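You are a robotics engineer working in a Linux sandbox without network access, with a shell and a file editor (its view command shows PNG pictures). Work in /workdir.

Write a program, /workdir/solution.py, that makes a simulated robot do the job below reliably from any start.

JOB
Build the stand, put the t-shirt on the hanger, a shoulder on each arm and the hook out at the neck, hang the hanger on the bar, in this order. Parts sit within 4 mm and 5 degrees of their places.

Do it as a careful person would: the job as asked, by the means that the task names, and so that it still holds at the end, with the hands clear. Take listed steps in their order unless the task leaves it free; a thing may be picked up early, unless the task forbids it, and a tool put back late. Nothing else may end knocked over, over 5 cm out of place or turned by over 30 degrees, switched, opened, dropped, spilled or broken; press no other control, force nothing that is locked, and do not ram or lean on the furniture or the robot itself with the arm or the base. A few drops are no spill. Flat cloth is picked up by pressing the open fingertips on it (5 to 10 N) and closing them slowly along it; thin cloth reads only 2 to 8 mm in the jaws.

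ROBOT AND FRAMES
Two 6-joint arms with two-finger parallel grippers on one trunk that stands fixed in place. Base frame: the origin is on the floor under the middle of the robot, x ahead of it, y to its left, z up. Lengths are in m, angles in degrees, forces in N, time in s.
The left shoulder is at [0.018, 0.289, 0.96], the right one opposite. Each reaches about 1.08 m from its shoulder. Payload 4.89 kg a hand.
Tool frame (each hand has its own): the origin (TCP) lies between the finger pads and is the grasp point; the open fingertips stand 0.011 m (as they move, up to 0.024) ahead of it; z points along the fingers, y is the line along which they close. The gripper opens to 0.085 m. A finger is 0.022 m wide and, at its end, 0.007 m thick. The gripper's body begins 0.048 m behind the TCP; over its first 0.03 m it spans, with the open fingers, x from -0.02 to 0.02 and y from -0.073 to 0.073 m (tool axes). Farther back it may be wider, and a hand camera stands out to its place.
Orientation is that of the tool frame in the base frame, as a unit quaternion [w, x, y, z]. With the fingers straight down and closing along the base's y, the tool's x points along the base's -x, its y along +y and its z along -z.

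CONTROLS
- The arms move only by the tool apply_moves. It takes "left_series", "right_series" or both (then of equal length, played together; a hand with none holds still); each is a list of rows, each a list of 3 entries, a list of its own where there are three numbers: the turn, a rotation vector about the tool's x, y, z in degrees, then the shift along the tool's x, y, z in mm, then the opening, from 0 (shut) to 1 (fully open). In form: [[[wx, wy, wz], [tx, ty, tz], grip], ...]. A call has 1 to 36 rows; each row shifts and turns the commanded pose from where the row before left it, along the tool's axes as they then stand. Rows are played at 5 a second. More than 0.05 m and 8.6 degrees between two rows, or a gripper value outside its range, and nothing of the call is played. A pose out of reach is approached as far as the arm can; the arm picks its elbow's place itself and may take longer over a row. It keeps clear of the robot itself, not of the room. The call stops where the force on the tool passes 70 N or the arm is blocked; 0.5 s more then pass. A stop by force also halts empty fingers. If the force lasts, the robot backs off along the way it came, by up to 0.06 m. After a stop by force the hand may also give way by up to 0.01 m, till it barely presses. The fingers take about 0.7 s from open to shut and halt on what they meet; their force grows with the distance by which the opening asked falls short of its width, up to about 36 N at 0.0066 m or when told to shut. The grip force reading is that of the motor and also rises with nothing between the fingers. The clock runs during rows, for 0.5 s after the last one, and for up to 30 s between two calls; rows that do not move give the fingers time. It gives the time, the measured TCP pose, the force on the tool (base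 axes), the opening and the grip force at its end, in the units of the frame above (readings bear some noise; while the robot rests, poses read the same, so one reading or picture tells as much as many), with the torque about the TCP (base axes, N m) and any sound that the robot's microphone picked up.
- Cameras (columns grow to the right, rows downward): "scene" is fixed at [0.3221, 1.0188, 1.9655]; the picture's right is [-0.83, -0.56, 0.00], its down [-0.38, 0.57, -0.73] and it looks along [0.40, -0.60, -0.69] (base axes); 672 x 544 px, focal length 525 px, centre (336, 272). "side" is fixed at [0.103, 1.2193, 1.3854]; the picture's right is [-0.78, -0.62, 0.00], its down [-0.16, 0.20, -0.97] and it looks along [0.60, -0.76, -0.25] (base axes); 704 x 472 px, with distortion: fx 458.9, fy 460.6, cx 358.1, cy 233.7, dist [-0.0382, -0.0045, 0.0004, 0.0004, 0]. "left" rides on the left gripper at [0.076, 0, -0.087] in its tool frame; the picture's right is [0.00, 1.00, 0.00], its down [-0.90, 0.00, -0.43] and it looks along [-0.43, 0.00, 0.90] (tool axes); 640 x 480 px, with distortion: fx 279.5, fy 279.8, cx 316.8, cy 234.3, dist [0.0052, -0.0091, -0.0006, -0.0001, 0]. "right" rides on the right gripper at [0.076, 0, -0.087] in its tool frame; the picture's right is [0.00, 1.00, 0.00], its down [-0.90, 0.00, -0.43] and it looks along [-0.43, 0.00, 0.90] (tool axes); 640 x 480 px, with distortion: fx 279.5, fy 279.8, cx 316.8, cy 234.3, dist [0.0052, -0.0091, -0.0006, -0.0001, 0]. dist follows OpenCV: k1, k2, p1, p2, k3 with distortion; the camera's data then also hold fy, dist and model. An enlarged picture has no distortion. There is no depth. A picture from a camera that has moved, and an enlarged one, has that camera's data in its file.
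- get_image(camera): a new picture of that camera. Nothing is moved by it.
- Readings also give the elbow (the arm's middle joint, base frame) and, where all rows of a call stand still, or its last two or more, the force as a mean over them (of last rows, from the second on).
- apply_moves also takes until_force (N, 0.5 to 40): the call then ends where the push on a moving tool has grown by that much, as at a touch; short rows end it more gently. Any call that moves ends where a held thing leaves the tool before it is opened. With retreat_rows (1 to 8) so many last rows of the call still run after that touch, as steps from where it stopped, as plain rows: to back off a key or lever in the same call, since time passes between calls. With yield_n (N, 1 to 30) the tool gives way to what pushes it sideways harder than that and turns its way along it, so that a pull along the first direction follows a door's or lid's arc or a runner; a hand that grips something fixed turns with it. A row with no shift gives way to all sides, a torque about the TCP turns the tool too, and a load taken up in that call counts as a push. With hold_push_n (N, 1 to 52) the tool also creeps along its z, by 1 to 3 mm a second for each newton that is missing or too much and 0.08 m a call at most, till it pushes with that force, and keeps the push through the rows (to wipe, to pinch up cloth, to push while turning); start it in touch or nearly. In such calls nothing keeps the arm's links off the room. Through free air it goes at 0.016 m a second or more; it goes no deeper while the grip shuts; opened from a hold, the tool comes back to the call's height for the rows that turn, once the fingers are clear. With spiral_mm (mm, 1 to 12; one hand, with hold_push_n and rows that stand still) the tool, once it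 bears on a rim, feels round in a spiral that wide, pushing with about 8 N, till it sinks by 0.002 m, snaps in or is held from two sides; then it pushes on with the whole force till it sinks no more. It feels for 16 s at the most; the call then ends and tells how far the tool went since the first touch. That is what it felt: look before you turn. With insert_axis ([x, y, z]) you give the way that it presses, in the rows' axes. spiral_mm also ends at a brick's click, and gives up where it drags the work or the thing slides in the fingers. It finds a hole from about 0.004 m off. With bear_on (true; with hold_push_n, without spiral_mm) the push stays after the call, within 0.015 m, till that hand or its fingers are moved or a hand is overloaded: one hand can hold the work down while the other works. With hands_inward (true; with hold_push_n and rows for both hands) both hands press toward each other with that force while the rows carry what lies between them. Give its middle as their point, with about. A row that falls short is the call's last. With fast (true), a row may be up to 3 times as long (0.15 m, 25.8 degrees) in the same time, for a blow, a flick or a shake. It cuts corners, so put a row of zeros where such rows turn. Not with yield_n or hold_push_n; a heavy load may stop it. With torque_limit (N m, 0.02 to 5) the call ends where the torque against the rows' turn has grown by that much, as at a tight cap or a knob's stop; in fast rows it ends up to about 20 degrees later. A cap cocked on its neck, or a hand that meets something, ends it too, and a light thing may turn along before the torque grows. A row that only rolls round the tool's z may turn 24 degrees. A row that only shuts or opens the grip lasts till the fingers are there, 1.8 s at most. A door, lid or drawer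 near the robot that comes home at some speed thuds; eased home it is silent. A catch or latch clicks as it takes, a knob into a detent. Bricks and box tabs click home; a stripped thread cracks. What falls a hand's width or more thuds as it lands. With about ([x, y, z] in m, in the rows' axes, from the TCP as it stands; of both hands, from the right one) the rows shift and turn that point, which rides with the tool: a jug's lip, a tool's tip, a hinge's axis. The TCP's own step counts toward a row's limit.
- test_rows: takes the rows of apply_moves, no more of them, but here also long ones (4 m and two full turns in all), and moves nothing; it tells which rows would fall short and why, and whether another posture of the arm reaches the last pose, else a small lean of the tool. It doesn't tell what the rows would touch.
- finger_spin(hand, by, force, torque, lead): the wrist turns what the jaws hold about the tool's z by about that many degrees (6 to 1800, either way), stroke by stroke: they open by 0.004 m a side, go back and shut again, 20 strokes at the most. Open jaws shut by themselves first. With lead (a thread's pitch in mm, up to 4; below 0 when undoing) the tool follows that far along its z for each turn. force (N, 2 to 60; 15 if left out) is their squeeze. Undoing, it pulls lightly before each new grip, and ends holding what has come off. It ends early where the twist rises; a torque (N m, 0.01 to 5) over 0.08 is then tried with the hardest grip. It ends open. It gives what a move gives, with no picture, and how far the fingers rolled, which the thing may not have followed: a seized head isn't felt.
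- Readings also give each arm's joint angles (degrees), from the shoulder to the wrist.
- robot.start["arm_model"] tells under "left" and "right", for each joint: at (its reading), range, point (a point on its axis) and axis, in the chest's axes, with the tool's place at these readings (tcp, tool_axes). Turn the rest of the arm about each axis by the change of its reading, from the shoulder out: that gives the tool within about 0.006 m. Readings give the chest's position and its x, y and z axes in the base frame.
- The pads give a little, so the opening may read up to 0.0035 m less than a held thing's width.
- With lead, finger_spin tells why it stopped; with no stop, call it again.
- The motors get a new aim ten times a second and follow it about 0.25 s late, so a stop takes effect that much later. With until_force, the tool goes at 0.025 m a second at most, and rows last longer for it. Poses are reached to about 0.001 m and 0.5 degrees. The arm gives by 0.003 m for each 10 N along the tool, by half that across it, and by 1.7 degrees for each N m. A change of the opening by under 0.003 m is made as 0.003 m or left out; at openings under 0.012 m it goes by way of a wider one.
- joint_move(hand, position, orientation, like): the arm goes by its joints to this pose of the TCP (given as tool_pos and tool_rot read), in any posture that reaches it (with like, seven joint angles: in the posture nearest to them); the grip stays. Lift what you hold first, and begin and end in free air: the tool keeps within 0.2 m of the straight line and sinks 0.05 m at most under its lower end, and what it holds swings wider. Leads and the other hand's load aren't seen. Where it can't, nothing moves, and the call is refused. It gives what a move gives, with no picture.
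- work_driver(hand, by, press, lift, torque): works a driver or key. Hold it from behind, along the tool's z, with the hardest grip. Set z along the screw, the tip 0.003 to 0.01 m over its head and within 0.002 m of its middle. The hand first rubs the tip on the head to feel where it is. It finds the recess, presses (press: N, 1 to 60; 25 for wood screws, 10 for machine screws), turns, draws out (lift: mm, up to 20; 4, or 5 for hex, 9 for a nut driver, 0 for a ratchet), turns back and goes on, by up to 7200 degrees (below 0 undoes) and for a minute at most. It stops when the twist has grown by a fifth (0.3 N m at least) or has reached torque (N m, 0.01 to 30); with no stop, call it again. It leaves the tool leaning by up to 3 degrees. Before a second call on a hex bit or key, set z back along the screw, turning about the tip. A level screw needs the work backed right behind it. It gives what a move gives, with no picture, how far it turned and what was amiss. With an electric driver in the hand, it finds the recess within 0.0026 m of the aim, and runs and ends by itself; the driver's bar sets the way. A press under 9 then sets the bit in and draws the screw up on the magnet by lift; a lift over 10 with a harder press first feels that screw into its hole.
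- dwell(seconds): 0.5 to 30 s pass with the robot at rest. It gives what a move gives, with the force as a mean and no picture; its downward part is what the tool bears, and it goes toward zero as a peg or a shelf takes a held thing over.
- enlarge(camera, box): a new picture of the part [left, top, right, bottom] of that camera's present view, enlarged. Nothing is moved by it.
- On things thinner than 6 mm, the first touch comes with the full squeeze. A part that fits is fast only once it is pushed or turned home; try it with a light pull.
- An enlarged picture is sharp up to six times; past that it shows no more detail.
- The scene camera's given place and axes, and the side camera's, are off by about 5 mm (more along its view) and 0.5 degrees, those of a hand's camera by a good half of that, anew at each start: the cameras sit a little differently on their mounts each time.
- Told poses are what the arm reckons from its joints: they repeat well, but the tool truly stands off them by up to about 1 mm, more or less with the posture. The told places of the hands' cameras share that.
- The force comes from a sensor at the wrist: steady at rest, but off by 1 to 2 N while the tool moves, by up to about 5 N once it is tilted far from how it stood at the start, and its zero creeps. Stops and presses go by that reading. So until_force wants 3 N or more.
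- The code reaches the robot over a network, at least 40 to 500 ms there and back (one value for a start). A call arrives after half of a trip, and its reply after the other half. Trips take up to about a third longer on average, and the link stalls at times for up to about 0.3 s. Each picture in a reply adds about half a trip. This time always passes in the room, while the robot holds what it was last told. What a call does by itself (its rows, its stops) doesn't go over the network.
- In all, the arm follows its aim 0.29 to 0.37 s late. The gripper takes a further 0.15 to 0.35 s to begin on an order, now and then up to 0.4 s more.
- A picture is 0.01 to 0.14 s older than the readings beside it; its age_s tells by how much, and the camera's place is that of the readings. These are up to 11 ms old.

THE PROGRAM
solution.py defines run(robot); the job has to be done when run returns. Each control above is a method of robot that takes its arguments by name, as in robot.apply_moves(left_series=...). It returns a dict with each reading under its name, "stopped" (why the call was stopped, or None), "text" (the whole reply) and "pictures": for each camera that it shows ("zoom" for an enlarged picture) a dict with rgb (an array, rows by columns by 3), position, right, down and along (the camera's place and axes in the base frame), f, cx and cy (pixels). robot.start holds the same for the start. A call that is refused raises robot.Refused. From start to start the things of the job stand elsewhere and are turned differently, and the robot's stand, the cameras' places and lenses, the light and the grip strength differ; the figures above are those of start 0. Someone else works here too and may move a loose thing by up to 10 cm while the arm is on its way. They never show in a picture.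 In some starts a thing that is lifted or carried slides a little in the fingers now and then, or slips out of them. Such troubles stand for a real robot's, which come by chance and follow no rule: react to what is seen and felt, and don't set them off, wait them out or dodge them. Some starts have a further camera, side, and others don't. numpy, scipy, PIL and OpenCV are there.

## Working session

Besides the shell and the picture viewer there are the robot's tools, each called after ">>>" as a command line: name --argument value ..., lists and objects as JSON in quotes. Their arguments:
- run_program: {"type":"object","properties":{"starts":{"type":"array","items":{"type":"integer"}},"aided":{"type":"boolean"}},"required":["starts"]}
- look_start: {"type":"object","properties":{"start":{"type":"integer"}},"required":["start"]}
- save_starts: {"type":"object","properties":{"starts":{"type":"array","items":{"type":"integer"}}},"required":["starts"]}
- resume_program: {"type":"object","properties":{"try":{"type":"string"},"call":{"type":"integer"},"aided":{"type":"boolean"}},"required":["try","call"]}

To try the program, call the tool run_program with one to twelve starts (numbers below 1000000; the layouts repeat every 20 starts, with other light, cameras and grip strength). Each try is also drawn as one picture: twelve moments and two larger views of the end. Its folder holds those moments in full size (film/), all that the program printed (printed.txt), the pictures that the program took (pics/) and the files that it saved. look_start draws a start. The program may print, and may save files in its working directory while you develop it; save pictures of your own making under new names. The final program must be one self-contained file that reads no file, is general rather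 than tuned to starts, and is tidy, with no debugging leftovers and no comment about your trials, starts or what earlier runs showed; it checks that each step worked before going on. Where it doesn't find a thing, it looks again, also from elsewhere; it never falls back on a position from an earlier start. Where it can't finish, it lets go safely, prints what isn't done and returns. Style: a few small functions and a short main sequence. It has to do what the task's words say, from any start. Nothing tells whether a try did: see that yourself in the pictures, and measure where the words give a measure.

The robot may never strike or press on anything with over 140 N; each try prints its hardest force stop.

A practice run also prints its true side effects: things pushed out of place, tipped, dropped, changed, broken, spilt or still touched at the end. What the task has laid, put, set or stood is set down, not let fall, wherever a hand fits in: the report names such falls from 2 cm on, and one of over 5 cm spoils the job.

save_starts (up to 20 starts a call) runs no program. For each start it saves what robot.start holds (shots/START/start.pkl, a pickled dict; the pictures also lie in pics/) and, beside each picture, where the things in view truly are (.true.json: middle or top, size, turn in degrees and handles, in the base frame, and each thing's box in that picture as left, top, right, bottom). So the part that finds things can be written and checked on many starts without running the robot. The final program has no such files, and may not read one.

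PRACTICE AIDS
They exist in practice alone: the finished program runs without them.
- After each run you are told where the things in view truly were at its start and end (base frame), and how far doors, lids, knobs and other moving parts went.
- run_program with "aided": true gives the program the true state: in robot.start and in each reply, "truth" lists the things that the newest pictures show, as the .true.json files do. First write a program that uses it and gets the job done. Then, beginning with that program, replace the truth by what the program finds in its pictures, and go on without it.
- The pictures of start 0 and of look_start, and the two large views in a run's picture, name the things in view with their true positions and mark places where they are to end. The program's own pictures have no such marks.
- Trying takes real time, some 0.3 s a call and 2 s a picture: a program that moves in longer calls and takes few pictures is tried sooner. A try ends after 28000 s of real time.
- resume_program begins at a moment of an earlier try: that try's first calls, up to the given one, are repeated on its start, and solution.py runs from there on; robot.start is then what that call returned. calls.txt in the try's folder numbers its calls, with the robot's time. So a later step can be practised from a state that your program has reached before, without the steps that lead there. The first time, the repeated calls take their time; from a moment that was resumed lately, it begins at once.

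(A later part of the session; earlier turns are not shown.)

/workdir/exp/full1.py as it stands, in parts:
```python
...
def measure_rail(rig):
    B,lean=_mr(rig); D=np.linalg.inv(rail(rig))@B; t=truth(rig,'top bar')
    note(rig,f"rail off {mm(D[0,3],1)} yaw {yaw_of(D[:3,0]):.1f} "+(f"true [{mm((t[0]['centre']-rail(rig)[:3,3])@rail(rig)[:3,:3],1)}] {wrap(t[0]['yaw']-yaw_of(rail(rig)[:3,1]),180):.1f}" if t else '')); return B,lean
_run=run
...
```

```bash
cd /workdir && for f in runs/044_start*/log.txt; do echo "$f: $(grep "] neck \(az\|none\)\|pinch_collar\|put_sleeve_down\|hoist_sleeve\|lay_down\|!!\|RESULT" $f | sed 's/^[^]]*] //; s/neckR \[[^]]*\]//; s/) (.*/)/' | tr '\n' '|')"; done; for f in runs/044_start*/printed.txt; do echo $f $(cat $f | tail -5); done
```

```text
runs/044_start279/log.txt: hoist_sleeve gaps 0.0021 0.0851  |put_sleeve_down gaps 0.0221 0.0851  |hoist_sleeve gaps 0.0021 0.0851  |neck none [0.02 0.21 0.09] (23,40,-3)|neck none [0.   0.   0.22] (-4,57,3)|neck az -44 err [1,-4,-9] [1.07 1.04 0.  ] (-46,63,9)|neck az -46 err [-1,-3,-8] [1.07 1.04 0.  ] (-47,63,8)|neck az -47 err [-1,-2,-8] [1.07 1.04 0.  ] (-47,63,8)|pinch_collar gaps 0.0021 0.02  -> False|neck none [0.92 0.11 0.  ] (-38,56,5)|neck none [0.   0.14 0.18] (5,54,0)|neck none [0.   0.   0.22] (-19,65,4)|neck none [0.05 0.17 0.29] (-158,32,5)|neck none [0.   0.07 0.17] (163,31,1)|neck none [0.08 0.06 0.06] (75,28,-4)|!! Failed('the neck is not in sight') |
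runs/044_start280/log.txt: hoist_sleeve gaps 0.0024 0.0852  |neck az -110 err [1,-1,-7] [0.35 1.07 1.07] (-113,67,8)|pinch_collar gaps 0.0024 0.0015  -> True|lay_down gaps 0.0507 0.0015  |hoist_sleeve gaps 0.0015 0.0852  |neck none [0.22 0.19 0.29] (75,84,-18)|neck none [1.28 0.01 0.09] (-16,91,-13)|!! Failed('the left hand did not get there: stopped in row 11 (left hand): the held thing left the tool; the commanded pose is now the measured one') |
runs/044_start281/log.txt: hoist_sleeve gaps 0.002 0.0853  |put_sleeve_down gaps 0.022 0.0853  |hoist_sleeve gaps 0.002 0.0853  |neck az -57 err [4,1,8] [1.08 1.15 0.01] (-54,53,-8)|pinch_collar gaps 0.002 0.002  -> True|RESULT True |
runs/044_start282/log.txt: hoist_sleeve gaps 0.0019 0.0851  |neck az -96 err [-1,-1,-4] [0.82 1.01 1.06] (-98,53,4)|pinch_collar gaps 0.0019 0.0015  -> True|lay_down gaps 0.0517 0.0015  |hoist_sleeve gaps 0.0023 0.0851  |neck none [0.18 0.21 0.15] (52,85,-4)|neck none [1.12 0.   0.  ] (-4,100,2)|neck none [0.14 0.02 0.49] (-45,107,4)|neck none [-0.    0.01  0.37] (-143,84,1)|neck none [0.09 0.39 0.19] (168,77,-3)|neck none [0.03 0.15 0.45] (120,73,-10)|!! Failed('the neck is not in sight') |
runs/044_start283/log.txt: hoist_sleeve gaps 0.002 0.085  |put_sleeve_down gaps 0.0218 0.085  |hoist_sleeve gaps 0.002 0.085  |neck az -68 err [0,-1,-3] [1.14 0.76 0.  ] (-67,49,3)|pinch_collar gaps 0.002 0.0199  -> False|neck az -69 err [-1,-1,-2] [0.99 0.76 0.18] (-68,52,2)|pinch_collar gaps 0.002 0.002  -> True|RESULT True |
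runs/044_start284/log.txt: hoist_sleeve gaps 0.0029 0.0851  |neck az -94 err [-2,1,5] [1.09 0.6  0.7 ] (-92,61,-5)|pinch_collar gaps 0.0029 0.02  -> False|neck az -85 err [-1,2,5] [0.89 0.6  0.97] (-83,59,-5)|pinch_collar gaps 0.0029 0.0016  -> True|lay_down gaps 0.0512 0.0016  |hoist_sleeve gaps 0.0029 0.0851  |neck none [0.03 0.26 0.6 ] (-28,89,15)|neck none [0.57 0.13 0.24] (-72,90,18)|neck az -110 err [11,2,-20] [-0.03  0.86  0.48] (-119,85,20)|pinch_collar gaps 0.0024 0.0224  -> False|neck az -118 err [0,-4,-17] [0.01 0.85 0.54] (-120,78,17)|neck az -88 err [7,-2,-17] [1.01 0.26 0.36] (-91,85,17)|pinch_collar gaps 0.0024 0.0224  -> False|neck az -87 err [3,-4,-17] [0.95 0.56 0.4 ] (-88,85,17)|pinch_collar gaps 0.0024 0.0224  -> False|neck az -87 err [3,-3,-16] [1.1  0.31 0.46] (-89,84,16)|pinch_collar gaps 0.0024 0.0224  -> False|RESULT False |
runs/044_start285/log.txt: hoist_sleeve gaps 0.0021 0.0853  |put_sleeve_down gaps 0.0221 0.0853  |hoist_sleeve gaps 0.0027 0.0853  |neck az -26 err [3,-10,-29] [0.85 0.91 1.03] (-35,61,29)|neck az -72 err [-1,-10,-30] [0.54 0.82 0.86] (-75,63,30)|pinch_collar gaps 0.0027 0.0225  -> False|neck az -69 err [-0,-8,-29] [0.55 0.87 0.96] (-72,63,29)|pinch_collar gaps 0.0027 0.0199  -> False|neck az -62 err [3,-4,-27] [0.39 0.7  0.85] (-66,57,27)|pinch_collar gaps 0.0027 0.0225  -> False|neck az -68 err [-1,-5,-28] [0.42 0.87 1.05] (-69,60,27)|pinch_collar gaps 0.0027 0.0225  -> False|RESULT False |
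runs/044_start286/log.txt: hoist_sleeve gaps 0.0026 0.0851  |neck az -74 err [3,0,-1] [1.04 1.14 1.21] (-75,64,2)|pinch_collar gaps 0.0026 0.0017  -> True|lay_down gaps 0.0508 0.0017  |hoist_sleeve gaps 0.0013 0.0851  |neck none [0.   0.06 0.35] (106,98,-16)|neck none [0.   0.   0.32] (80,102,-12)|neck none [0.28 0.15 0.  ] (43,103,-9)|neck none [-0.01  0.17  0.99] (-115,105,-12)|neck none [0.08 0.08 0.1 ] (-151,102,-17)|neck none [0.1  0.33 0.27] (165,98,-21)|!! Failed('the neck is not in sight') |
runs/044_start287/log.txt: hoist_sleeve gaps 0.0019 0.0852  |put_sleeve_down gaps 0.0221 0.0852  |hoist_sleeve gaps 0.0024 0.0852  |neck none [0.02 0.02 0.  ] (40,42,9)|neck none [0.01 0.01 0.02] (1,54,12)|neck none [0.91 0.27 0.  ] (-45,58,17)|neck none [-0.    0.31  0.36] (-137,37,17)|neck none [0.07 0.31 0.2 ] (149,21,11)|neck none [0.01 0.04 0.01] (66,22,7)|!! Failed('the neck is not in sight') |
runs/044_start288/log.txt: hoist_sleeve gaps 0.002 0.0852  |neck az -83 err [1,-0,-7] [0.67 0.65 1.  ] (-86,57,7)|pinch_collar gaps 0.002 0.02  -> False|neck az -74 err [3,-0,-7] [0.68 0.79 1.1 ] (-77,58,7)|pinch_collar gaps 0.002 0.002  -> True|lay_down gaps 0.0508 0.0016  |hoist_sleeve gaps 0.0029 0.0852  |neck none [0.01 0.17 0.37] (-20,74,6)|neck az -60 err [1,-6,-11] [0.79 0.87 0.91] (-61,81,11)|pinch_collar gaps 0.0029 0.0224  -> False|neck az -61 err [-0,-1,-8] [0.93 1.02 1.26] (-62,71,8)|pinch_collar gaps 0.0029 0.0227  -> False|neck az -60 err [0,-2,-7] [0.93 1.12 1.3 ] (-62,70,8)|pinch_collar gaps 0.0029 0.0224  -> False|neck az -57 err [1,-1,-7] [0.96 1.1  1.27] (-58,70,7)|pinch_collar gaps 0.0029 0.0224  -> False|RESULT False |
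runs/044_start289/log.txt: hoist_sleeve gaps 0.002 0.0852  |put_sleeve_down gaps 0.022 0.0852  |hoist_sleeve gaps 0.0016 0.0852  |neck none [0.14 0.07 0.09] (3,34,7)|neck none [1.15 0.05 0.  ] (-29,45,9)|neck az -67 err [-0,-3,-14] [0.83 1.06 1.14] (-67,49,14)|pinch_collar gaps 0.0016 0.002  -> True|RESULT True |
runs/044_start290/log.txt: hoist_sleeve gaps 0.002 0.0853  |neck az -104 err [0,-3,-4] [0.36 1.06 0.9 ] (-106,75,4)|pinch_collar gaps 0.002 0.0016  -> True|lay_down gaps 0.0508 0.0016  |hoist_sleeve gaps 0.0016 0.0853  |neck az -50 err [15,81,4] [ 0.34  0.5  -0.01] (21,90,-4)|neck az -73 err [18,89,2] [0.26 0.54 0.42] (0,96,-1)|pinch_collar gaps 0.0016 0.002  -> True|RESULT True |
runs/044_start279/printed.txt
runs/044_start280/printed.txt
runs/044_start281/printed.txt
runs/044_start282/printed.txt
runs/044_start283/printed.txt
runs/044_start284/printed.txt
runs/044_start285/printed.txt
runs/044_start286/printed.txt
runs/044_start287/printed.txt
runs/044_start288/printed.txt
runs/044_start289/printed.txt
runs/044_start290/printed.txt
```

```bash
cd /workdir && for r in 038 040; do for f in runs/${r}_start*/log.txt; do echo "$f: $(grep "rail off\|] state\|] hang_up\|] build_stand" $f | sed 's/^[^]]*] //; s/ yaw.*//; s/ gaps.*//; s/rail off//' | tr '\n' '|' | cut -c1-300)"; done; done; cat dev/brief.sh; ls runs/040_start359; grep -h "rail off" runs/0[23]*_start*/log.txt | grep true | sed 's/^[^]]*] //' | head -70
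```

```text
runs/038_start340/log.txt: state  |
runs/038_start341/log.txt: state  |
runs/038_start342/log.txt:  -20.2| -0.8|build_stand|state  | -0.8|hang_up| -1.8|state  |
runs/038_start343/log.txt: state  |
runs/038_start344/log.txt:  -20.2| -2.0| -1.6|build_stand|state  | -2.2|hang_up| -2.4|state  |
runs/038_start345/log.txt:  -18.0| 0.5|build_stand|state  | 0.5|hang_up| -13.1| -13.7| 2.7|state  |
runs/038_start346/log.txt: state  |
runs/038_start347/log.txt: state  |
runs/038_start348/log.txt:  2.2| 2.1|build_stand|state  | 2.0|hang_up| -18.6| 4.1| -19.8| -11.9| -10.4| -1.0| -0.5|state  |
runs/038_start349/log.txt:  -29.3| -0.7| -0.4|build_stand|state  | -0.2|hang_up| -0.5|state  |
runs/038_start350/log.txt:  -15.8| -0.3|build_stand|state  | 0.6|hang_up| 5.4| 5.5| 0.6|state  |
runs/038_start351/log.txt:  -22.0| -0.8| -0.2|build_stand|state  | -0.2|hang_up| 2.1| 2.9|state  |
runs/040_start352/log.txt:  -18.7| 0.4|build_stand|state  | 0.0|hang_up| 2.2|state  |
runs/040_start353/log.txt:  -16.1| 0.4|build_stand|state  | 0.4|hang_up| -1.1|state  |
runs/040_start354/log.txt: state  |
runs/040_start355/log.txt:  -18.3| 0.5|build_stand|state  | -0.2|hang_up| -13.6| -4.1| 1.8|state  |
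runs/040_start356/log.txt:  -22.0| 0.2| 0.1|build_stand|state  | 0.5|state  |
runs/040_start357/log.txt:  -23.0| 0.8| 0.2|build_stand|state  | 0.4|hang_up| 2.4|state  |
runs/040_start358/log.txt:  -20.4| -0.0|build_stand|state  | 0.8|state  |
runs/040_start359/log.txt:  -18.2| 2.7|build_stand|state  | 3.6|hang_up| -3.1|state  |
runs/040_start360/log.txt:  -0.6| -0.2|build_stand|state  |state  |
runs/040_start361/log.txt:  -14.4| 2.9| 3.3|build_stand|state  | 3.1|hang_up| 20.0| 10.7| -0.9|state  |
runs/040_start363/log.txt:  -23.0| 1.0|build_stand|state  | 0.4|hang_up| -2.3|state  |
runs/040_start366/log.txt:  -18.7| -0.0|build_stand|state  | -0.4|hang_up| -1.5|state  |
for r in runs/$1_start*; do echo "== $r"; grep -E '!!|stop|stretch|free_tip|not at' $r/log.txt | grep -v "heard: snap" | cut -c11-170 | sed 's/neckR .None. //'; done
1163_build_stand_scene.json
1163_build_stand_scene.png
1163_true_up_scene.json
1163_true_up_scene.png
1168_heap0.json
1168_heap0.png
1168_heap1.json
1168_heap1.png
1189_neck.json
1189_neck.png
1191_neck.json
1191_neck.png
1193_neck.json
1193_neck.png
1199_neck.json
1199_neck.png
1201_neck.json
1201_neck.png
1202_neck.json
1202_neck.png
1209_pinch_collar_right.json
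1209_pinch_collar_right.png
1221_lay_down_right.json
1221_lay_down_right.png
1269_stretch_far.json
1269_stretch_far.png
1269_stretch_right.json
1269_stretch_right.png
1269_thread_far.json
1269_thread_far.png
1283_lift_shirt_far.json
1283_lift_shirt_far.png
1303_centre_shirt_far.json
1303_centre_shirt_far.png
1303_z.json
1303_z.png
1338_hang_up_scene.json
1338_hang_up_scene.png
1367_true_up_scene.json
1367_true_up_scene.png
calls.txt
film
film.png
fit001.pkl
fit002.pkl
fit003.pkl
fit004.pkl
fit005.pkl
fit006.pkl
fit007.pkl
fit008.pkl
fit009.pkl
fit010.pkl
fit011.pkl
fit012.pkl
fit013.pkl
fit014.pkl
fit015.pkl
fit016.pkl
fit017.pkl
fit018.pkl
fit019.pkl
fit020.pkl
fit021.pkl
fit022.pkl
fit023.pkl
fit024.pkl
fit025.pkl
fit026.pkl
fit027.pkl
fit028.pkl
fit029.pkl
fit030.pkl
fit031.pkl
fit032.pkl
fit033.pkl
fit034.pkl
fit035.pkl
fit036.pkl
fit037.pkl
fit038.pkl
fit039.pkl
fit040.pkl
fit041.pkl
fit042.pkl
fit043.pkl
fit044.pkl
fit045.pkl
fit046.pkl
fit047.pkl
fit048.pkl
fit049.pkl
fit050.pkl
fit051.pkl
fit052.pkl
fit053.pkl
fit054.pkl
fit055.pkl
fit056.pkl
fit057.pkl
fit058.pkl
fit059.pkl
fit060.pkl
fit061.pkl
fit062.pkl
fit063.pkl
fit064.pkl
fit065.pkl
fit066.pkl
fit067.pkl
fit068.pkl
fit069.pkl
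fit070.pkl
fit071.pkl
fit072.pkl
fit073.pkl
fit074.pkl
fit075.pkl
fit076.pkl
fit077.pkl
fit078.pkl
fit079.pkl
fit080.pkl
fit081.pkl
fit082.pkl
fit083.pkl
fit084.pkl
fit085.pkl
fit086.pkl
fit087.pkl
fit088.pkl
fit089.pkl
fit090.pkl
fit091.pkl
fit092.pkl
fit093.pkl
fit094.pkl
fit095.pkl
fit096.pkl
fit097.pkl
fit098.pkl
fit099.pkl
fit100.pkl
fit101.pkl
fit102.pkl
fit103.pkl
fit104.pkl
fit105.pkl
fit106.pkl
fit107.pkl
fit108.pkl
fit109.pkl
fit110.pkl
fit111.pkl
fit112.pkl
fit113.pkl
fit114.pkl
fit115.pkl
fit116.pkl
fit117.pkl
fit118.pkl
fit119.pkl
fit120.pkl
fit121.pkl
fit122.pkl
fit123.pkl
fit124.pkl
fit125.pkl
fit126.pkl
fit127.pkl
fit128.pkl
fit129.pkl
fit130.pkl
fit131.pkl
fit132.pkl
fit133.pkl
fit134.pkl
fit135.pkl
fit136.pkl
fit137.pkl
fit138.pkl
fit139.pkl
fit140.pkl
fit141.pkl
fit142.pkl
fit143.pkl
fit144.pkl
fit145.pkl
fit146.pkl
fit147.pkl
log.txt
pics
printed.txt
solution.py
rail off -23.7 yaw 0.8 true [-23.6,-1.1,1.0] 0.6 #127:42
rail off -1.4 yaw 0.4 true [-1.6,0.1,1.0] -0.4 #128:43
rail off -1.3 yaw 0.3 true [-1.6,0.1,1.0] -0.4 #135:43
rail off 2.0 yaw 0.8 true [0.4,-0.7,1.0] 0.6 #136:40
rail off 2.7 yaw 1.6 true [1.8,-0.7,1.0] 0.5 #120:44
rail off 2.5 yaw 1.4 true [1.7,0.3,1.0] 0.5 #121:43
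rail off 1.8 yaw 1.1 true [1.7,0.3,1.0] -0.5 #122:44
rail off 2.4 yaw 1.2 true [1.7,0.3,1.0] -0.5 #123:44
rail off 2.2 yaw 1.0 true [1.7,0.3,1.0] -0.5 #129:43
rail off 11.6 yaw 1.1 true [11.8,-0.7,1.0] 0.5 #130:41
rail off 19.3 yaw 1.2 true [18.8,-0.6,1.0] 0.5 #131:40
rail off 23.6 yaw 1.9 true [21.8,-1.6,1.0] 0.5 #132:39
rail off -2.4 yaw 0.6 true [-3.2,-0.8,1.0] -0.5 #133:40
rail off -32.3 yaw -0.0 true [-28.6,0.9,1.0] 0.6 #137:43
rail off -6.4 yaw -0.1 true [-2.6,0.8,1.0] 0.6 #138:44
rail off -6.7 yaw -0.4 true [-2.6,0.8,1.0] 0.6 #139:44
rail off -6.1 yaw -0.1 true [-2.6,0.8,1.0] 0.6 #140:44
rail off -7.2 yaw -0.4 true [-2.6,0.8,1.0] 0.6 #147:44
rail off 23.2 yaw -0.6 true [27.4,0.6,0.0] -0.4 #148:44
rail off -5.2 yaw -0.4 true [-0.6,0.8,1.0] 0.6 #149:44
rail off -5.2 yaw -0.1 true [-1.6,0.8,1.0] 0.6 #150:44
rail off -5.6 yaw -0.4 true [-1.6,0.8,1.0] -0.4 #151:44
rail off -25.5 yaw 0.9 true [-24.1,-2.9,1.0] 1.8 #136:44
rail off -1.9 yaw -0.1 true [-1.0,1.0,1.0] -0.2 #137:44
rail off -2.2 yaw 0.1 true [-1.0,1.0,1.0] -0.2 #144:45
rail off -30.7 yaw 0.4 true [-29.7,0.1,0.0] 0.8 #145:44
rail off -5.2 yaw 0.0 true [-4.2,0.6,1.0] -0.2 #146:43
rail off -30.2 yaw 0.4 true [-29.5,1.1,0.0] 0.8 #147:43
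rail off -30.3 yaw 0.3 true [-29.7,0.1,0.0] 0.8 #148:44
rail off -21.4 yaw -0.1 true [-22.0,-0.3,1.0] -0.3 #118:43
rail off -23.7 yaw -0.0 true [-23.0,-0.3,1.0] -0.3 #119:43
rail off -27.1 yaw -0.0 true [-27.0,-1.3,0.0] -0.3 #120:43
rail off -28.7 yaw -0.2 true [-29.0,-1.3,0.0] -0.3 #121:42
rail off -28.9 yaw -0.1 true [-29.0,-1.3,0.0] -0.3 #128:43
rail off -27.9 yaw -0.2 true [-29.0,-3.3,0.0] -0.3 #129:44
rail off -28.9 yaw -0.0 true [-30.0,-1.3,0.0] -0.3 #130:42
rail off -30.2 yaw -0.0 true [-30.0,-1.3,0.0] -0.3 #131:43
rail off -30.1 yaw -0.1 true [-30.0,-1.3,0.0] -0.3 #132:42
rail off -18.6 yaw 1.3 true [-18.5,-1.1,1.0] 0.4 #118:42
rail off -7.1 yaw 0.6 true [-5.4,-0.6,1.0] 0.4 #119:43
rail off -2.0 yaw 0.2 true [-1.3,-0.0,1.0] -0.6 #120:43
rail off -20.2 yaw 0.1 true [-19.3,0.6,1.0] -0.2 #128:43
rail off -6.7 yaw 0.2 true [-6.4,-0.6,1.0] -0.2 #129:44
rail off -1.9 yaw 0.0 true [-1.3,-0.0,1.0] -0.2 #130:44
rail off -1.5 yaw 0.3 true [-1.3,-0.0,1.0] -0.2 #135:44
rail off -4.0 yaw 0.3 true [-3.3,0.2,1.0] -0.2 #136:40
rail off 1.9 yaw 0.1 true [1.7,-0.3,1.0] -0.2 #137:40
rail off -23.7 yaw 0.7 true [-22.5,0.5,1.0] 0.2 #121:43
rail off -1.3 yaw 0.2 true [-0.5,1.0,1.0] -0.8 #122:43
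rail off -1.4 yaw 0.1 true [-0.5,1.0,1.0] -0.8 #129:43
rail off -26.3 yaw 0.7 true [-25.5,0.4,1.0] 0.2 #130:41
rail off -2.9 yaw 0.2 true [-1.5,1.0,1.0] 0.2 #131:40
rail off -25.4 yaw 0.3 true [-26.0,-0.7,1.0] 0.2 #145:44
rail off -3.4 yaw 0.4 true [-3.9,0.2,1.0] 0.2 #146:44
rail off -3.0 yaw 0.4 true [-3.9,0.2,1.0] 0.2 #153:44
rail off -30.9 yaw 0.3 true [-31.9,0.6,0.0] 0.2 #154:42
rail off -31.7 yaw 0.4 true [-31.9,0.6,0.0] 0.2 #155:42
rail off -32.1 yaw 0.2 true [-32.9,0.6,0.0] 0.2 #156:43
rail off -2.5 yaw 0.4 true [-2.9,1.2,1.0] 0.2 #157:42
rail off 0.4 yaw 0.3 true [2.9,0.8,1.0] 0.5 #119:43
rail off 0.2 yaw 0.3 true [2.9,0.8,1.0] 0.5 #126:43
rail off 7.3 yaw -0.0 true [11.8,1.5,1.0] 0.5 #127:42
rail off 11.6 yaw -0.0 true [15.8,1.8,1.0] 0.5 #128:43
rail off 19.5 yaw 0.3 true [22.9,1.4,1.0] 0.5 #129:43
rail off 23.8 yaw 0.5 true [26.9,1.7,0.0] 0.5 #130:43
```

```bash
cd /workdir && for r in 034 038 040; do for f in runs/${r}_start*/log.txt; do echo "$(dirname $f | cut -c6-): $(grep "measure_hanger\|] stretch\|] free_tip\|lift_shirt\|pinch_collar\|put_sleeve\|put_hanger\|!!" $f | sed 's/^[^]]*] //; s/ neckR.*//; s/measure_hanger.*gaps/mh/; s/ gaps//' | cut -c1-70 | tr '\n' '|' | cut -c1-420)"; done; done
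```

```text
034_start312: !! the left hand did not get there: stopped in row 15 (left hand): the|!! no hook is to be had; trying again |!! no hook is to be had; trying again |!! no hook is to be had; trying again |!! no hook is to be had; trying again |!! no hook is to be had; not done: build the stand, put the shirt on t|
034_start313: !! the right hand did not get there: stopped in row 6 (right hand): th|!! no knob is to be had; trying again |!! no knob is to be had; trying again |!! no knob is to be had; trying again |!! no knob is to be had; trying again |!! no knob is to be had; trying again |!! no knob is to be had; not done: build the stand, put the shirt on t|
034_start314: !! the right arm has no free way; trying again |!! the right arm has no free way; trying again |!! the right hand did not get there: stopped in row 6 (right hand): th|!! the left hand did not get there: None; trying again |pinch_collar 0.0021 0.0016|mh 0.0065 0.0016|stretch 0.0073 0.0016|lift_shirt 0.0073 0.0169|!! the job is done |
034_start315: !! the right hand did not get there: stopped in row 5 (right hand): th|!! no head is to be had; trying again |!! no head is to be had; trying again |!! no head is to be had; trying again |!! no head is to be had; trying again |!! no head is to be had; trying again |!! no head is to be had; not done: build the stand, put the shirt on t|
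034_start316: pinch_collar 0.002 0.0017|mh 0.0064 0.0017|stretch 0.0064 0.0017|lift_shirt 0.0064 0.0168|!! the job is done |
034_start317: pinch_collar 0.0023 0.0016|mh 0.0064 0.0016|stretch 0.0069 0.0016|lift_shirt 0.0069 0.0168|!! the job is done |
034_start318: pinch_collar 0.0019 0.0016|mh 0.0065 0.0016|stretch 0.0072 0.0016|lift_shirt 0.0067 0.0168|!! the job is done |
034_start319: !! the part does not go in; trying again |!! the knob slipped; trying again |pinch_collar 0.002 0.0016|mh 0.0068 0.0016|stretch 0.0072 0.0016|lift_shirt 0.0072 0.0168|!! the job is done |
034_start322: !! the right hand did not get there: stopped in row 9 (right hand): th|!! the right hand missed the joiner; trying again |!! the right hand missed the joiner; trying again |!! something is in the way to the joiner; trying again |!! the right hand missed the joiner; trying again |!! the right hand missed the joiner; not done: build the stand, put th|
034_start325: !! the part does not go in; trying again |!! the part does not go in; trying again |pinch_collar 0.0019 0.0016|mh 0.0065 0.0016|stretch 0.0072 0.0016|lift_shirt 0.0067 0.0168|!! the job is done |
034_start328: pinch_collar 0.0019 0.0016|mh 0.0065 0.0016|stretch 0.0073 0.0016|lift_shirt 0.0073 0.0167|!! the job is done |
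034_start331: pinch_collar 0.0029 0.0021|mh 0.0065 0.0021|stretch 0.0073 0.0016|lift_shirt 0.0068 0.0169|!! the shirt does not sit on both arms of the hanger; not done: put th|
038_start340: !! the head is not seen where it should be; trying again #78:63 68 64 |!! the head is not seen where it should be; trying again #86:63 71 62 |!! the head is not seen where it should be; trying again #94:63 68 62 |!! the head is not seen where it should be; trying again #102:64 69 65|!! the head is not seen where it should be; trying again #110:64 69 64|!! the head is not seen where it should be; not done: build the s
038_start341: !! the left hand missed the hook; trying again |!! the head is not seen where it should be; trying again #71:75 57 76 |!! the head is not seen where it should be; trying again #79:74 62 77 |!! the head is not seen where it should be; trying again #87:74 60 76 |!! the head is not seen where it should be; trying again #95:75 62 76 |!! the head is not seen where it should be; trying again #103:76 55 77|!! the head is no
038_start342: pinch_collar 0.0024 0.002|mh 0.0073 0.002|stretch 0.0099 0.0029|lift_shirt 0.0079 0.0167|!! the job is done |
038_start343: !! the right hand missed the hook; trying again |!! the head is not seen where it should be; trying again #70:78 50 79 |!! the head is not seen where it should be; trying again #78:79 59 78 |!! the head is not seen where it should be; trying again #86:78 49 79 |!! the head is not seen where it should be; trying again #94:75 58 78 |!! the head is not seen where it should be; trying again #102:79 48 72|!! the head is n
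038_start344: !! the head is not seen where it should be; trying again #77:69 66 70 |pinch_collar 0.0023 0.0016|mh 0.0069 0.0012|stretch 0.0069 0.0|lift_shirt 0.0069 0.0168|!! the job is done |
038_start345: pinch_collar 0.0019 0.0016|mh 0.0065 0.0016|stretch 0.0067 0.0016|lift_shirt 0.0067 0.0167|!! the job is done |
038_start346: !! the part does not go in; trying again |!! the left hand cannot reach [0.92 0.16 1.49]; trying again |!! no room to set the bar down; trying again |!! no room to set the bar down; trying again |!! no room to set the bar down; trying again |!! no room to set the bar down; not done: build the stand, put the shi|
038_start347: !! the joiner slipped; trying again |!! no joiner is to be had; trying again |!! no joiner is to be had; trying again |!! no joiner is to be had; trying again |!! no joiner is to be had; trying again |!! no joiner is to be had; not done: build the stand, put the shirt on|
038_start348: pinch_collar 0.002 0.0016|mh 0.0064 0.0016|stretch 0.0068 0.0016|lift_shirt 0.0064 0.0168|!! the job is done |
038_start349: !! the right knob did not click |pinch_collar 0.0024 0.0016|mh 0.0064 0.0016|stretch 0.0108 0.0016|lift_shirt 0.0068 0.0168|!! the job is done |
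038_start350: pinch_collar 0.002 0.0016|mh 0.0064 0.0016|stretch 0.0072 0.0016|lift_shirt 0.0068 0.0168|!! the job is done |
038_start351: !! the part does not go in; trying again |pinch_collar 0.002 0.0016|mh 0.0064 0.0016|stretch 0.0064 0.0016|lift_shirt 0.0064 0.0168|!! the job is done |
040_start352: !! the left hand did not get there: stopped in row 13 (left hand): the|!! the left hand did not get there: stopped in row 16 (left hand): the|pinch_collar 0.0025 0.0015|mh 0.0065 0.0015|stretch 0.008 0.002|free_tip 0.008 0.002|lift_shirt 0.0073 0.0168|!! the job is done |
040_start353: !! the right hand missed the knob; trying again |pinch_collar 0.0019 0.0019|mh 0.0067 0.0016|stretch 0.0076 0.0016|free_tip 0.0076 0.0016|lift_shirt 0.0073 0.0167|!! the job is done |
040_start354: !! the tube finds no seat; trying again |!! the top of the right post is not seen where it should be; trying ag|!! the top of the right post is not seen where it should be; trying ag|!! the top of the right post is not seen where it should be; trying ag|!! the top of the right post is not seen where it should be; trying ag|!! the top of the right post is not seen where it should be; trying ag|!! the top of the right 
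040_start355: !! the hook slipped; trying again |!! the left hand missed the hook; trying again |!! the left hand did not get there: stopped in row 4 (left hand): the |pinch_collar 0.0023 0.0016|mh 0.0064 0.0016|stretch 0.0076 0.0016|free_tip 0.0076 0.0016|lift_shirt 0.0071 0.0168|!! the job is done |
040_start356: pinch_collar 0.002 0.0017|mh 0.0063 0.0017|stretch 0.0069 0.0017|free_tip 0.0069 0.0017|lift_shirt 0.0063 0.0168|!! the shirt is not seen under the bar; not done: hang the hanger on t|
040_start357: pinch_collar 0.0019 0.0016|mh 0.0064 0.0016|stretch 0.0077 0.0016|free_tip 0.0077 0.0016|lift_shirt 0.0072 0.0168|!! the job is done |
040_start358: !! the knob slipped; trying again |pinch_collar 0.0022 0.0014|mh 0.0065 0.0014|stretch 0.0104 0.0022|free_tip 0.0076 0.0022|lift_shirt 0.0068 0.0169|!! the shirt is not seen under the bar; not done: hang the hanger on t|
040_start359: !! the right hand missed the hook; trying again |!! the right hand did not get there: stopped in row 7 (right hand): th|!! the bar is rolled too far in the hand; trying again #86:82 79|pinch_collar 0.0017 0.0017|mh 0.0063 0.0017|stretch 0.0067 0.0021|free_tip 0.0067 0.0021|lift_shirt 0.0063 0.0168|!! the job is done |
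040_start360: put_sleeve_down 0.0219 0.0852|!! the neck is not in sight; trying again |put_sleeve_down 0.0237 0.0852|!! the neck is not in sight; trying again |put_sleeve_down 0.0228 0.0852|!! the neck is not in sight; trying again |put_sleeve_down 0.0225 0.0852|!! the neck is not in sight; trying again |put_sleeve_down 0.0219 0.0852|!! the neck is not in sight; trying again |put_sleeve_down 0.0216 0.0852|!! the neck is not in sig
040_start361: pinch_collar 0.002 0.0017|mh 0.0064 0.0017|stretch 0.0067 0.0017|free_tip 0.0067 0.0017|lift_shirt 0.0067 0.0168|!! the job is done |
040_start363: pinch_collar 0.0021 0.0201|pinch_collar 0.0021 0.0015|mh 0.0063 0.0015|stretch 0.0072 0.0015|free_tip 0.0072 0.0015|lift_shirt 0.0069 0.0168|!! the job is done |
040_start366: pinch_collar 0.0019 0.0016|mh 0.0065 0.0016|stretch 0.0084 0.0036|free_tip 0.0079 0.0036|lift_shirt 0.0067 0.0168|!! the job is done |
```

```bash
cd /workdir && cat src/b_kin.py src/c_cam.py src/d_plan.py src/e_parts.py
```

```text
# ---------------------------------------------------------------- the arms

SHOULDER = np.array([0.06, 0.42, 0.96])
UPPER, FORE, OFFSET, WRIST, HAND_LENGTH = 0.425, 0.392, 0.134, 0.1, 0.242
TOOL_AT_ZERO = np.array([[-1.0, 0, 0], [0, 0, -1], [0, -1, 0]])
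LIMITS = np.array([[-170, 170], [-95, 112], [2, 164], [-66, 273], [-170, 170], [-175, 175]], float)
MIRROR = np.diag([1.0, -1, 1, 1])


def rot(k, degrees):
    c, s = np.cos(np.radians(degrees)), np.sin(np.radians(degrees))
    i, j = (k + 1) % 3, (k + 2) % 3
    R = np.eye(3)
    R[i, i], R[i, j], R[j, i], R[j, j] = c, -s, s, c
    return R


def links(hand, q):
    """Tool pose and the corner points of the arm for six joint angles."""
    R1 = rot(2, -q[0])
    R2 = R1 @ rot(1, q[1])
    R3 = R2 @ rot(1, q[2])
    R4 = R3 @ rot(1, -q[3])
    R = R4 @ rot(0, q[4]) @ rot(1, q[5]) @ TOOL_AT_ZERO
    out = R1[:, 1]
    elbow = SHOULDER + UPPER * R2[:, 2]
    fore = elbow + FORE * R3[:, 2]
    knee = fore - OFFSET * out
    wrist = knee + WRIST * R4[:, 0]
    T = frame(wrist + HAND_LENGTH * R[:, 2], R)
    points = np.array([SHOULDER - 0.138 * out, elbow - 0.138 * out, elbow - 0.007 * out, fore - 0.007 * out, knee, wrist])
    return (T, points) if hand == 'left' else (MIRROR @ T @ MIRROR, points * [1, -1, 1])


def joints_for(hand, T, flip=1):
    """Joint angles that reach T with the elbow up, or None; `flip` picks the wrist's side."""
    T = T if hand == 'left' else MIRROR @ T @ MIRROR
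    w = T[:3, 3] - HAND_LENGTH * T[:3, 2] - SHOULDER
    radius = np.hypot(w[0], w[1])
    if radius < OFFSET + 0.01:
        return None
    swing = np.degrees(np.arctan2(w[1], w[0]) + np.arcsin(OFFSET / radius))
    R1 = rot(2, -swing)
    w, R = R1 @ w, R1 @ T[:3, :3] @ TOOL_AT_ZERO.T
    q5 = flip * np.degrees(np.arccos(np.clip(R[1, 1], -1, 1)))
    pitch = np.arctan2(flip * R[0, 1], flip * R[2, 1])
    q6 = np.degrees(np.arctan2(flip * R[1, 0], -flip * R[1, 2]))
    x, z = w[0] - WRIST * np.cos(pitch), w[2] + WRIST * np.sin(pitch)
    c = (x * x + z * z - UPPER ** 2 - FORE ** 2) / (2 * UPPER * FORE)
    if abs(c) > 1:
        return None
    q3 = np.arccos(c)
    q2 = np.arctan2(x, z) - np.arctan2(FORE * np.sin(q3), UPPER + FORE * np.cos(q3))
    q4 = wrap(np.degrees(q2 + q3 - pitch) - 103.5) + 103.5
    return np.array([-swing, np.degrees(q2), np.degrees(q3), q4, q5, q6])


def slack(q):
    """How far, in degrees, a posture is from the joints' ends, the stretched elbow and lined-up axes."""
    if q is None:
        return -100.0
    ahead = np.sin(np.radians([q[1], q[1] + q[2], 90 + q[1] + q[2] - q[3]])) @ [UPPER, FORE, WRIST]
    return float(min(*(q - LIMITS[:, 0]), *(LIMITS[:, 1] - q), q[2] - 12, abs(q[4]) - 15, 165 - abs(q[4]), 400 * (ahead - 0.08)))


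# ---------------------------------------------------------------- cameras

LENS = np.array([0.076, 0.0, -0.087])


def axes_of(pic):
    return np.array([pic['right'], pic['down'], pic['along']], float)


def lens_of(pic):
    K = np.array([[pic['f'], 0, pic['cx']], [0, pic.get('fy', pic['f']), pic['cy']], [0, 0, 1.0]])
    return K, np.array(pic.get('dist', np.zeros(5)), float)


def project(pic, points):
    """Pixel coordinates (pixel centres at whole numbers) of points in the base frame."""
    c = (np.asarray(points, float) - pic['position']) @ axes_of(pic).T
    K, (k1, k2, p1, p2, k3) = lens_of(pic)
    depth = np.maximum(c[..., 2], 1e-4)
    x, y = c[..., 0] / depth, c[..., 1] / depth
    r2 = np.minimum(x * x + y * y, 3.0)
    gain = 1 + r2 * (k1 + r2 * (k2 + r2 * k3))
    u = x * gain + 2 * p1 * x * y + p2 * (r2 + 2 * x * x)
    v = y * gain + p1 * (r2 + 2 * y * y) + 2 * p2 * x * y
    return np.stack([K[0, 0] * u + K[0, 2], K[1, 1] * v + K[1, 2]], -1) - 0.5


def rays(pic, pixels):
    pixels = np.asarray(pixels, float)
    flat = cv2.undistortPoints(pixels.reshape(-1, 1, 2) + 0.5, *lens_of(pic)).reshape(-1, 2)
    d = np.column_stack([flat, np.ones(len(flat))]) @ axes_of(pic)
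    return (d / np.linalg.norm(d, axis=1, keepdims=True)).reshape(pixels.shape[:-1] + (3,))


def on_level(pic, pixels, z):
    d = rays(pic, pixels)
    return pic['position'] + d * ((z - pic['position'][2]) / d[..., 2:])


def camera_at(rig, hand, T):
    R = T[:3, :3]
    return dict(rig.robot.start['pictures'][hand], position=T[:3, 3] + R @ LENS, right=R @ Y,
                down=R @ [-0.903, 0, -0.43], along=R @ [-0.43, 0, 0.903])


def in_view(pic, point):
    """Whether a hand camera shows a point, and not behind the gripper's body."""
    u, v = project(pic, point)
    return bool(25 < u < 615 and 25 < v < 350)


def zoom_on(rig, camera, point, size):
    """Enlarged picture of a field `size` metres wide round a point."""
    pic = camera_at(rig, camera, rig.pose(camera)) if camera in HANDS else rig.robot.start['pictures'][camera]
    full = np.array(pic['rgb'].shape[1::-1])
    half = full / 2 * np.clip(size * pic['f'] / np.linalg.norm(point - pic['position']) / full[0], 1 / 6, 1)
    middle = np.clip(project(pic, point), half, full - half)
    return rig.picture(camera, np.round(np.r_[middle - half, middle + half]))


def sighting(target, distance, yaw, lean, roll=0, off=5):
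    """Tool pose whose camera sees a target along a heading and lean, `off` degrees aside of the fingers' line."""
    R = tool(target, yaw, lean, roll)[:3, :3]
    return frame(target - distance * R[:, 2] - R @ turn(Y, off) @ LENS, R @ turn(Y, off))


def clear_of(pic, balls):
    """1 where none of the balls covers the picture."""
    mask = np.ones(pic['rgb'].shape[:2], np.float32)
    for ball in balls:
        towards = ball[:3] - pic['position']
        if towards @ pic['along'] > ball[3]:
            rim = project(pic, ball[:3] + (ball[3] + 0.003) * spokes(towards, 12))
            cv2.fillConvexPoly(mask, np.clip(rim, -9999, 9999).astype(np.int32), 0)
    return mask


# ---------------------------------------------------------------- keeping clear

TABLE = 0.72
ARM_BALLS = ((0, 1, 7, 0.06), (1, 2, 2, 0.065), (2, 3, 8, 0.045), (3, 4, 3, 0.078), (4, 5, 3, 0.055))
HAND_BALLS = np.array([[0, 0, -0.19, 0.045], [0, 0, -0.145, 0.045], [0, 0, -0.105, 0.04], [0.081, 0, -0.098, 0.033],
                       [0.05, 0, -0.125, 0.03], [0, 0, -0.068, 0.022], [0, 0.036, -0.07, 0.024], [0, -0.036, -0.07, 0.024],
                       [0, 0.058, -0.068, 0.016], [0, -0.058, -0.068, 0.016], [-0.034, 0, -0.098, 0.027]])
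TRUNK = np.array([[0, y, z, 0.17] for y in (-0.2, 0, 0.2) for z in (0.75, 0.9)])
NOTHING = np.zeros((0, 4))


def chain(a, b, radius, count=None):
    """Balls (x, y, z, radius) along a line."""
    count = count or int(np.linalg.norm(np.subtract(b, a)) / 0.015) + 2
    return np.column_stack([np.linspace(a, b, count), np.full(count, radius)])


def carried(T, balls):
    return np.column_stack([balls[:, :3] @ T[:3, :3].T + T[:3, 3], balls[:, 3]])


def finger_balls(gap):
    return np.array([[0, s * (gap / 2 + y), z, r] for s in (1, -1)
                     for y, z, r in ((0.003, 0.008, 0.011), (0.005, -0.012, 0.012), (0.015, -0.038, 0.016))])


def arm_balls(hand, q, gap, load):
    T, p = links(hand, q)
    own = carried(T, np.vstack([HAND_BALLS, finger_balls(gap), load]))
    return np.vstack([chain(p[a], p[b], r, n) for a, b, n, r in ARM_BALLS] + [own])


def distances(balls, others):
    """For each ball, the free distance to the nearest of the others."""
    if not len(others):
        return np.ones(len(balls))
    return (cdist(balls[:, :3], others[:, :3]) - others[:, 3]).min(1) - balls[:, 3]


def load_of(rig, hand):
    return rig.held[hand].balls() if rig.held[hand] else NOTHING


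def outward(hand, point):
    """The heading from a shoulder to a point."""
    return yaw_of(point - SHOULDER * [1, SIDE[hand], 1])


class Room:
    """What one arm has to keep clear of: the table, the things on it and the other arm."""

    def __init__(self, rig, hand, gap=None, load=None, beside=None, without=()):
        other = OTHER[hand]
        self.hand = hand
        self.gap = rig.gap(hand) if gap is None else gap
        self.load = load_of(rig, hand) if load is None else load
        self.things = np.vstack([NOTHING] + [balls for name, balls in rig.fixed.items() if name not in without]
                                + [part.balls() for part in rig.loose if part not in without])
        self.arm = arm_balls(other, rig.joints(other), rig.gap(other), load_of(rig, other)) if beside is None else beside

    def clearances(self, q):
        balls = arm_balls(self.hand, q, self.gap, self.load)
        return np.array([balls[:, 2] - balls[:, 3] - TABLE, distances(balls, self.things), distances(balls, self.arm),
                         np.r_[np.ones(12), distances(balls[12:], TRUNK)]])

    def ease(self, *poses):
        """1 where all poses are reached with room to spare, below 0 where one is not reached or collides."""
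        worst = 1.0
        for T in poses:
            q = joints_for(self.hand, T)
            worst = min(worst, slack(q) / 15)
            if worst < 0:
                break
            worst = min(worst, (self.clearances(q).min(1) / [0.003, 0.005, 0.008, 0.03]).min())
        return worst


def route(room, start, goal):
    """Joint angles along a free way between two postures."""
    need = np.minimum(np.array([[0.11], [0.035], [0.05], [0.04]]), np.minimum(room.clearances(start), room.clearances(goal)))
    need -= np.clip(need / 4, 0.002, 0.01)
    least = min(slack(start), slack(goal), 1) - 1

    def between(a, b):
        return np.linspace(a, b, int(np.abs(b - a).max() / 1.5) + 2)[1:]

    def free(a, b):
        way = between(a, b)
        return all(slack(q) > least and (room.clearances(q) > need).all() for q in np.vstack([way[::-6], way]))

    random = np.random.default_rng(0)
    low, high = LIMITS[:, 0] + 5, LIMITS[:, 1] - 5
    low[2], low[4], high[4] = 15, 25, 155
    trees = [[start]], [[goal]]
    for attempt in range(1500):
        mine, theirs = trees[attempt % 2], trees[1 - attempt % 2]
        branch = mine[random.integers(len(mine)) if attempt > 200 else 0]
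        if attempt:
            via = branch[-1] + random.uniform(0, 0.7) * (theirs[0][0] - branch[-1])
            via = np.clip(via + random.normal(size=6) * min(4 + attempt / 6, 25), low, high)
            if not free(branch[-1], via):
                continue
            branch = branch + [via]
            mine.append(branch)
        for meeting in sorted(theirs, key=lambda b: np.abs(b[-1] - branch[-1]).sum())[:2]:
            if free(branch[-1], meeting[-1]):
                corners = (branch + meeting[::-1])[::-1 if attempt % 2 else 1]
                return np.vstack([between(a, b) for a, b in zip(corners, corners[1:])])
    raise Failed(f'the {room.hand} arm has no free way')


def travel(rig, hand, goal, opening=None, rest=0):
    """Brings a hand to a pose by a way that keeps clear of everything known."""
    end = joints_for(hand, goal)
    room = Room(rig, hand, gap=None if opening is None else max(rig.gap(hand), opening * SPAN))
    if slack(end) < -8 or room.clearances(end)[:3].min() < -0.03:
        raise Failed(f'the {hand} hand cannot reach {goal[:3, 3].round(2)}')
    start = joints_for(hand, rig.pose(hand))
    poses = [links(hand, q)[0] for q in route(room, rig.joints(hand) if start is None else start, end)]
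    path = [rig.pose(hand)]
    for T, following in zip(poses, poses[1:]):
        if steps_between(path[-1], following, 0.049, 8.5) > 1:
            path.append(T)
    stop = rig.go(hand, path[1:] + [goal], step=0.049, swing=8.5, rest=rest, grips=None if opening is None else {hand: opening})
    if stop or np.linalg.norm(rig.pose(hand)[:3, 3] - goal[:3, 3]) > 0.01:
        raise Failed(f'the {hand} hand did not get there: {stop}')


def park(rig, hand):
    home = tool([0.5, 0.5 * SIDE[hand], 1.12], 0, 20)
    if hand == 'left' and rig.held[hand] and rig.held[hand].kind == 'bar':
        home = tool([0.62, 0.45, 1.3], -5, 90, 90)
    if np.linalg.norm(rig.pose(hand)[:3, 3] - home[:3, 3]) > 0.02:
        travel(rig, hand, home)


# ---------------------------------------------------------------- the parts

def rod(a, b, radius):
    """A cylinder; plain numbers stand for heights on the part's own axis."""
    return (a * Z if np.isscalar(a) else np.array(a, float)), (b * Z if np.isscalar(b) else np.array(b, float)), radius


def lying(radius, tilt=90):
    return frame([0, 0, radius], turn(Y, tilt))


# The hanger's wire as (x, z) from the middle of its stem; the hook opens toward x.
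HANGER_ARM = [(0, -0.011), (0.048, -0.037), (0.17, -0.087), (0.18, -0.094), (0.183, -0.104), (0.179, -0.115), (0.168, -0.1215)]
HANGER_HOOK = [(0, -0.011), (0, 0.01), (-0.022, 0.042), (-0.0235, 0.054), (-0.018, 0.067), (-0.007, 0.074), (0.005, 0.074),
               (0.016, 0.068), (0.022, 0.056), (0.022, 0.046)]
HANGER_LINES = [[(x, -0.1215) for x in (-0.168, -0.056, 0.056, 0.168)], HANGER_ARM, [(-x, z) for x, z in HANGER_ARM], HANGER_HOOK]

# A part's own frame has its origin in the face that goes on first and z up, as it sits in the stand.
SOLIDS = {
    'tube': [rod(0, 0.335, 0.008)],
    'joiner': [rod(0, 0.076, 0.0125)],
    'hook': [rod(0, 0.014, 0.0135), rod([0.013, 0, 0.004], [0.047, 0, 0.004], 0.0038),
             rod([0.047, 0, 0.004], [0.06, 0, 0.02], 0.0038)],
    'head': [rod(0, 0.043, 0.0125), rod(0.043, 0.072, 0.004)],
    'bar': [rod([-0.186, 0, 0.008], [0.186, 0, 0.008], 0.008), rod([-0.2, 0, 0], [-0.2, 0, 0.016], 0.0135),
            rod([0.2, 0, 0], [0.2, 0, 0.016], 0.0135)],
    'knob': [rod(0, 0.015, 0.0104), rod(0.015, 0.024, 0.0119), rod(0.024, 0.028, 0.0095), rod(0.028, 0.0312, 0.0052)],
    'hanger': [rod([a[0], 0, a[1]], [b[0], 0, b[1]], 0.0025) for line in HANGER_LINES for a, b in zip(line, line[1:])],
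}
# The edges by which a held part is seen past the fingers.
ENDS = {
    'tube': [rod(0.045, 0, 0.008)],
    'joiner': [rod(0.035, 0, 0.0125)],
    'hook': [rod(0.014, 0, 0.0135), rod(0, 0.014, 0.0135)],
    'head': [rod(0.004, 0, 0.0125), rod(0.0001, 0, 0.0085), rod(0.026, 0.043, 0.0125)],
    'bar': [rod(0.016, 0, 0.0135), rod(0, 0.016, 0.0135)],
    'knob': [rod(0.008, 0, 0.0104), rod(0.0001, 0, 0.004)],
}
RESTS = {
    'tube': [lying(0.008)],
    'bar': [np.eye(4), frame(0.027 * Z, turn(X, 45)), frame(0.027 * Z, turn(X, -45))],
    'joiner': [np.eye(4), lying(0.0125)],
    'hook': [frame([0, 0, 0], turn(Y, 2)), frame([0, 0, 0.0135], turn(X, 90)), frame([0, 0, 0.0135], turn(X, -90)),
             frame([0, 0, 0.018], turn(Y, -8) @ turn(X, 180))],
    'head': [np.eye(4), lying(0.0125)],
    'knob': [lying(0.0104, 85), np.eye(4)],
}
KINDS = {'black': ['joiner'], 'white': ['head'], 'pink': ['hook', 'knob'], 'purple': ['hook', 'knob']}


def placed(T, points):
    return np.asarray(points) @ T[:3, :3].T + T[:3, 3]


def spokes(axis, count):
    u = unit(np.cross(axis, X if abs(unit(axis)[0]) < 0.9 else Y))
    angles = np.linspace(0, 2 * np.pi, count, endpoint=False)[:, None]
    return np.cos(angles) * u + np.sin(angles) * np.cross(unit(axis), u)


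def middle_of(kind, T):
    a, b, _ = SOLIDS[kind][0]
    return placed(T, (a + b) / 2)


class Part:
    """A part with its pose: in the base frame where it lies, in the tool frame while it is held."""

    def __init__(self, kind, pose, score=1.0):
        self.kind, self.pose, self.score = kind, pose, score
        self.middle = middle_of(kind, pose)

    def balls(self):
        return carried(self.pose, np.vstack([chain(a, b, r) for a, b, r in SOLIDS[self.kind]]))
```

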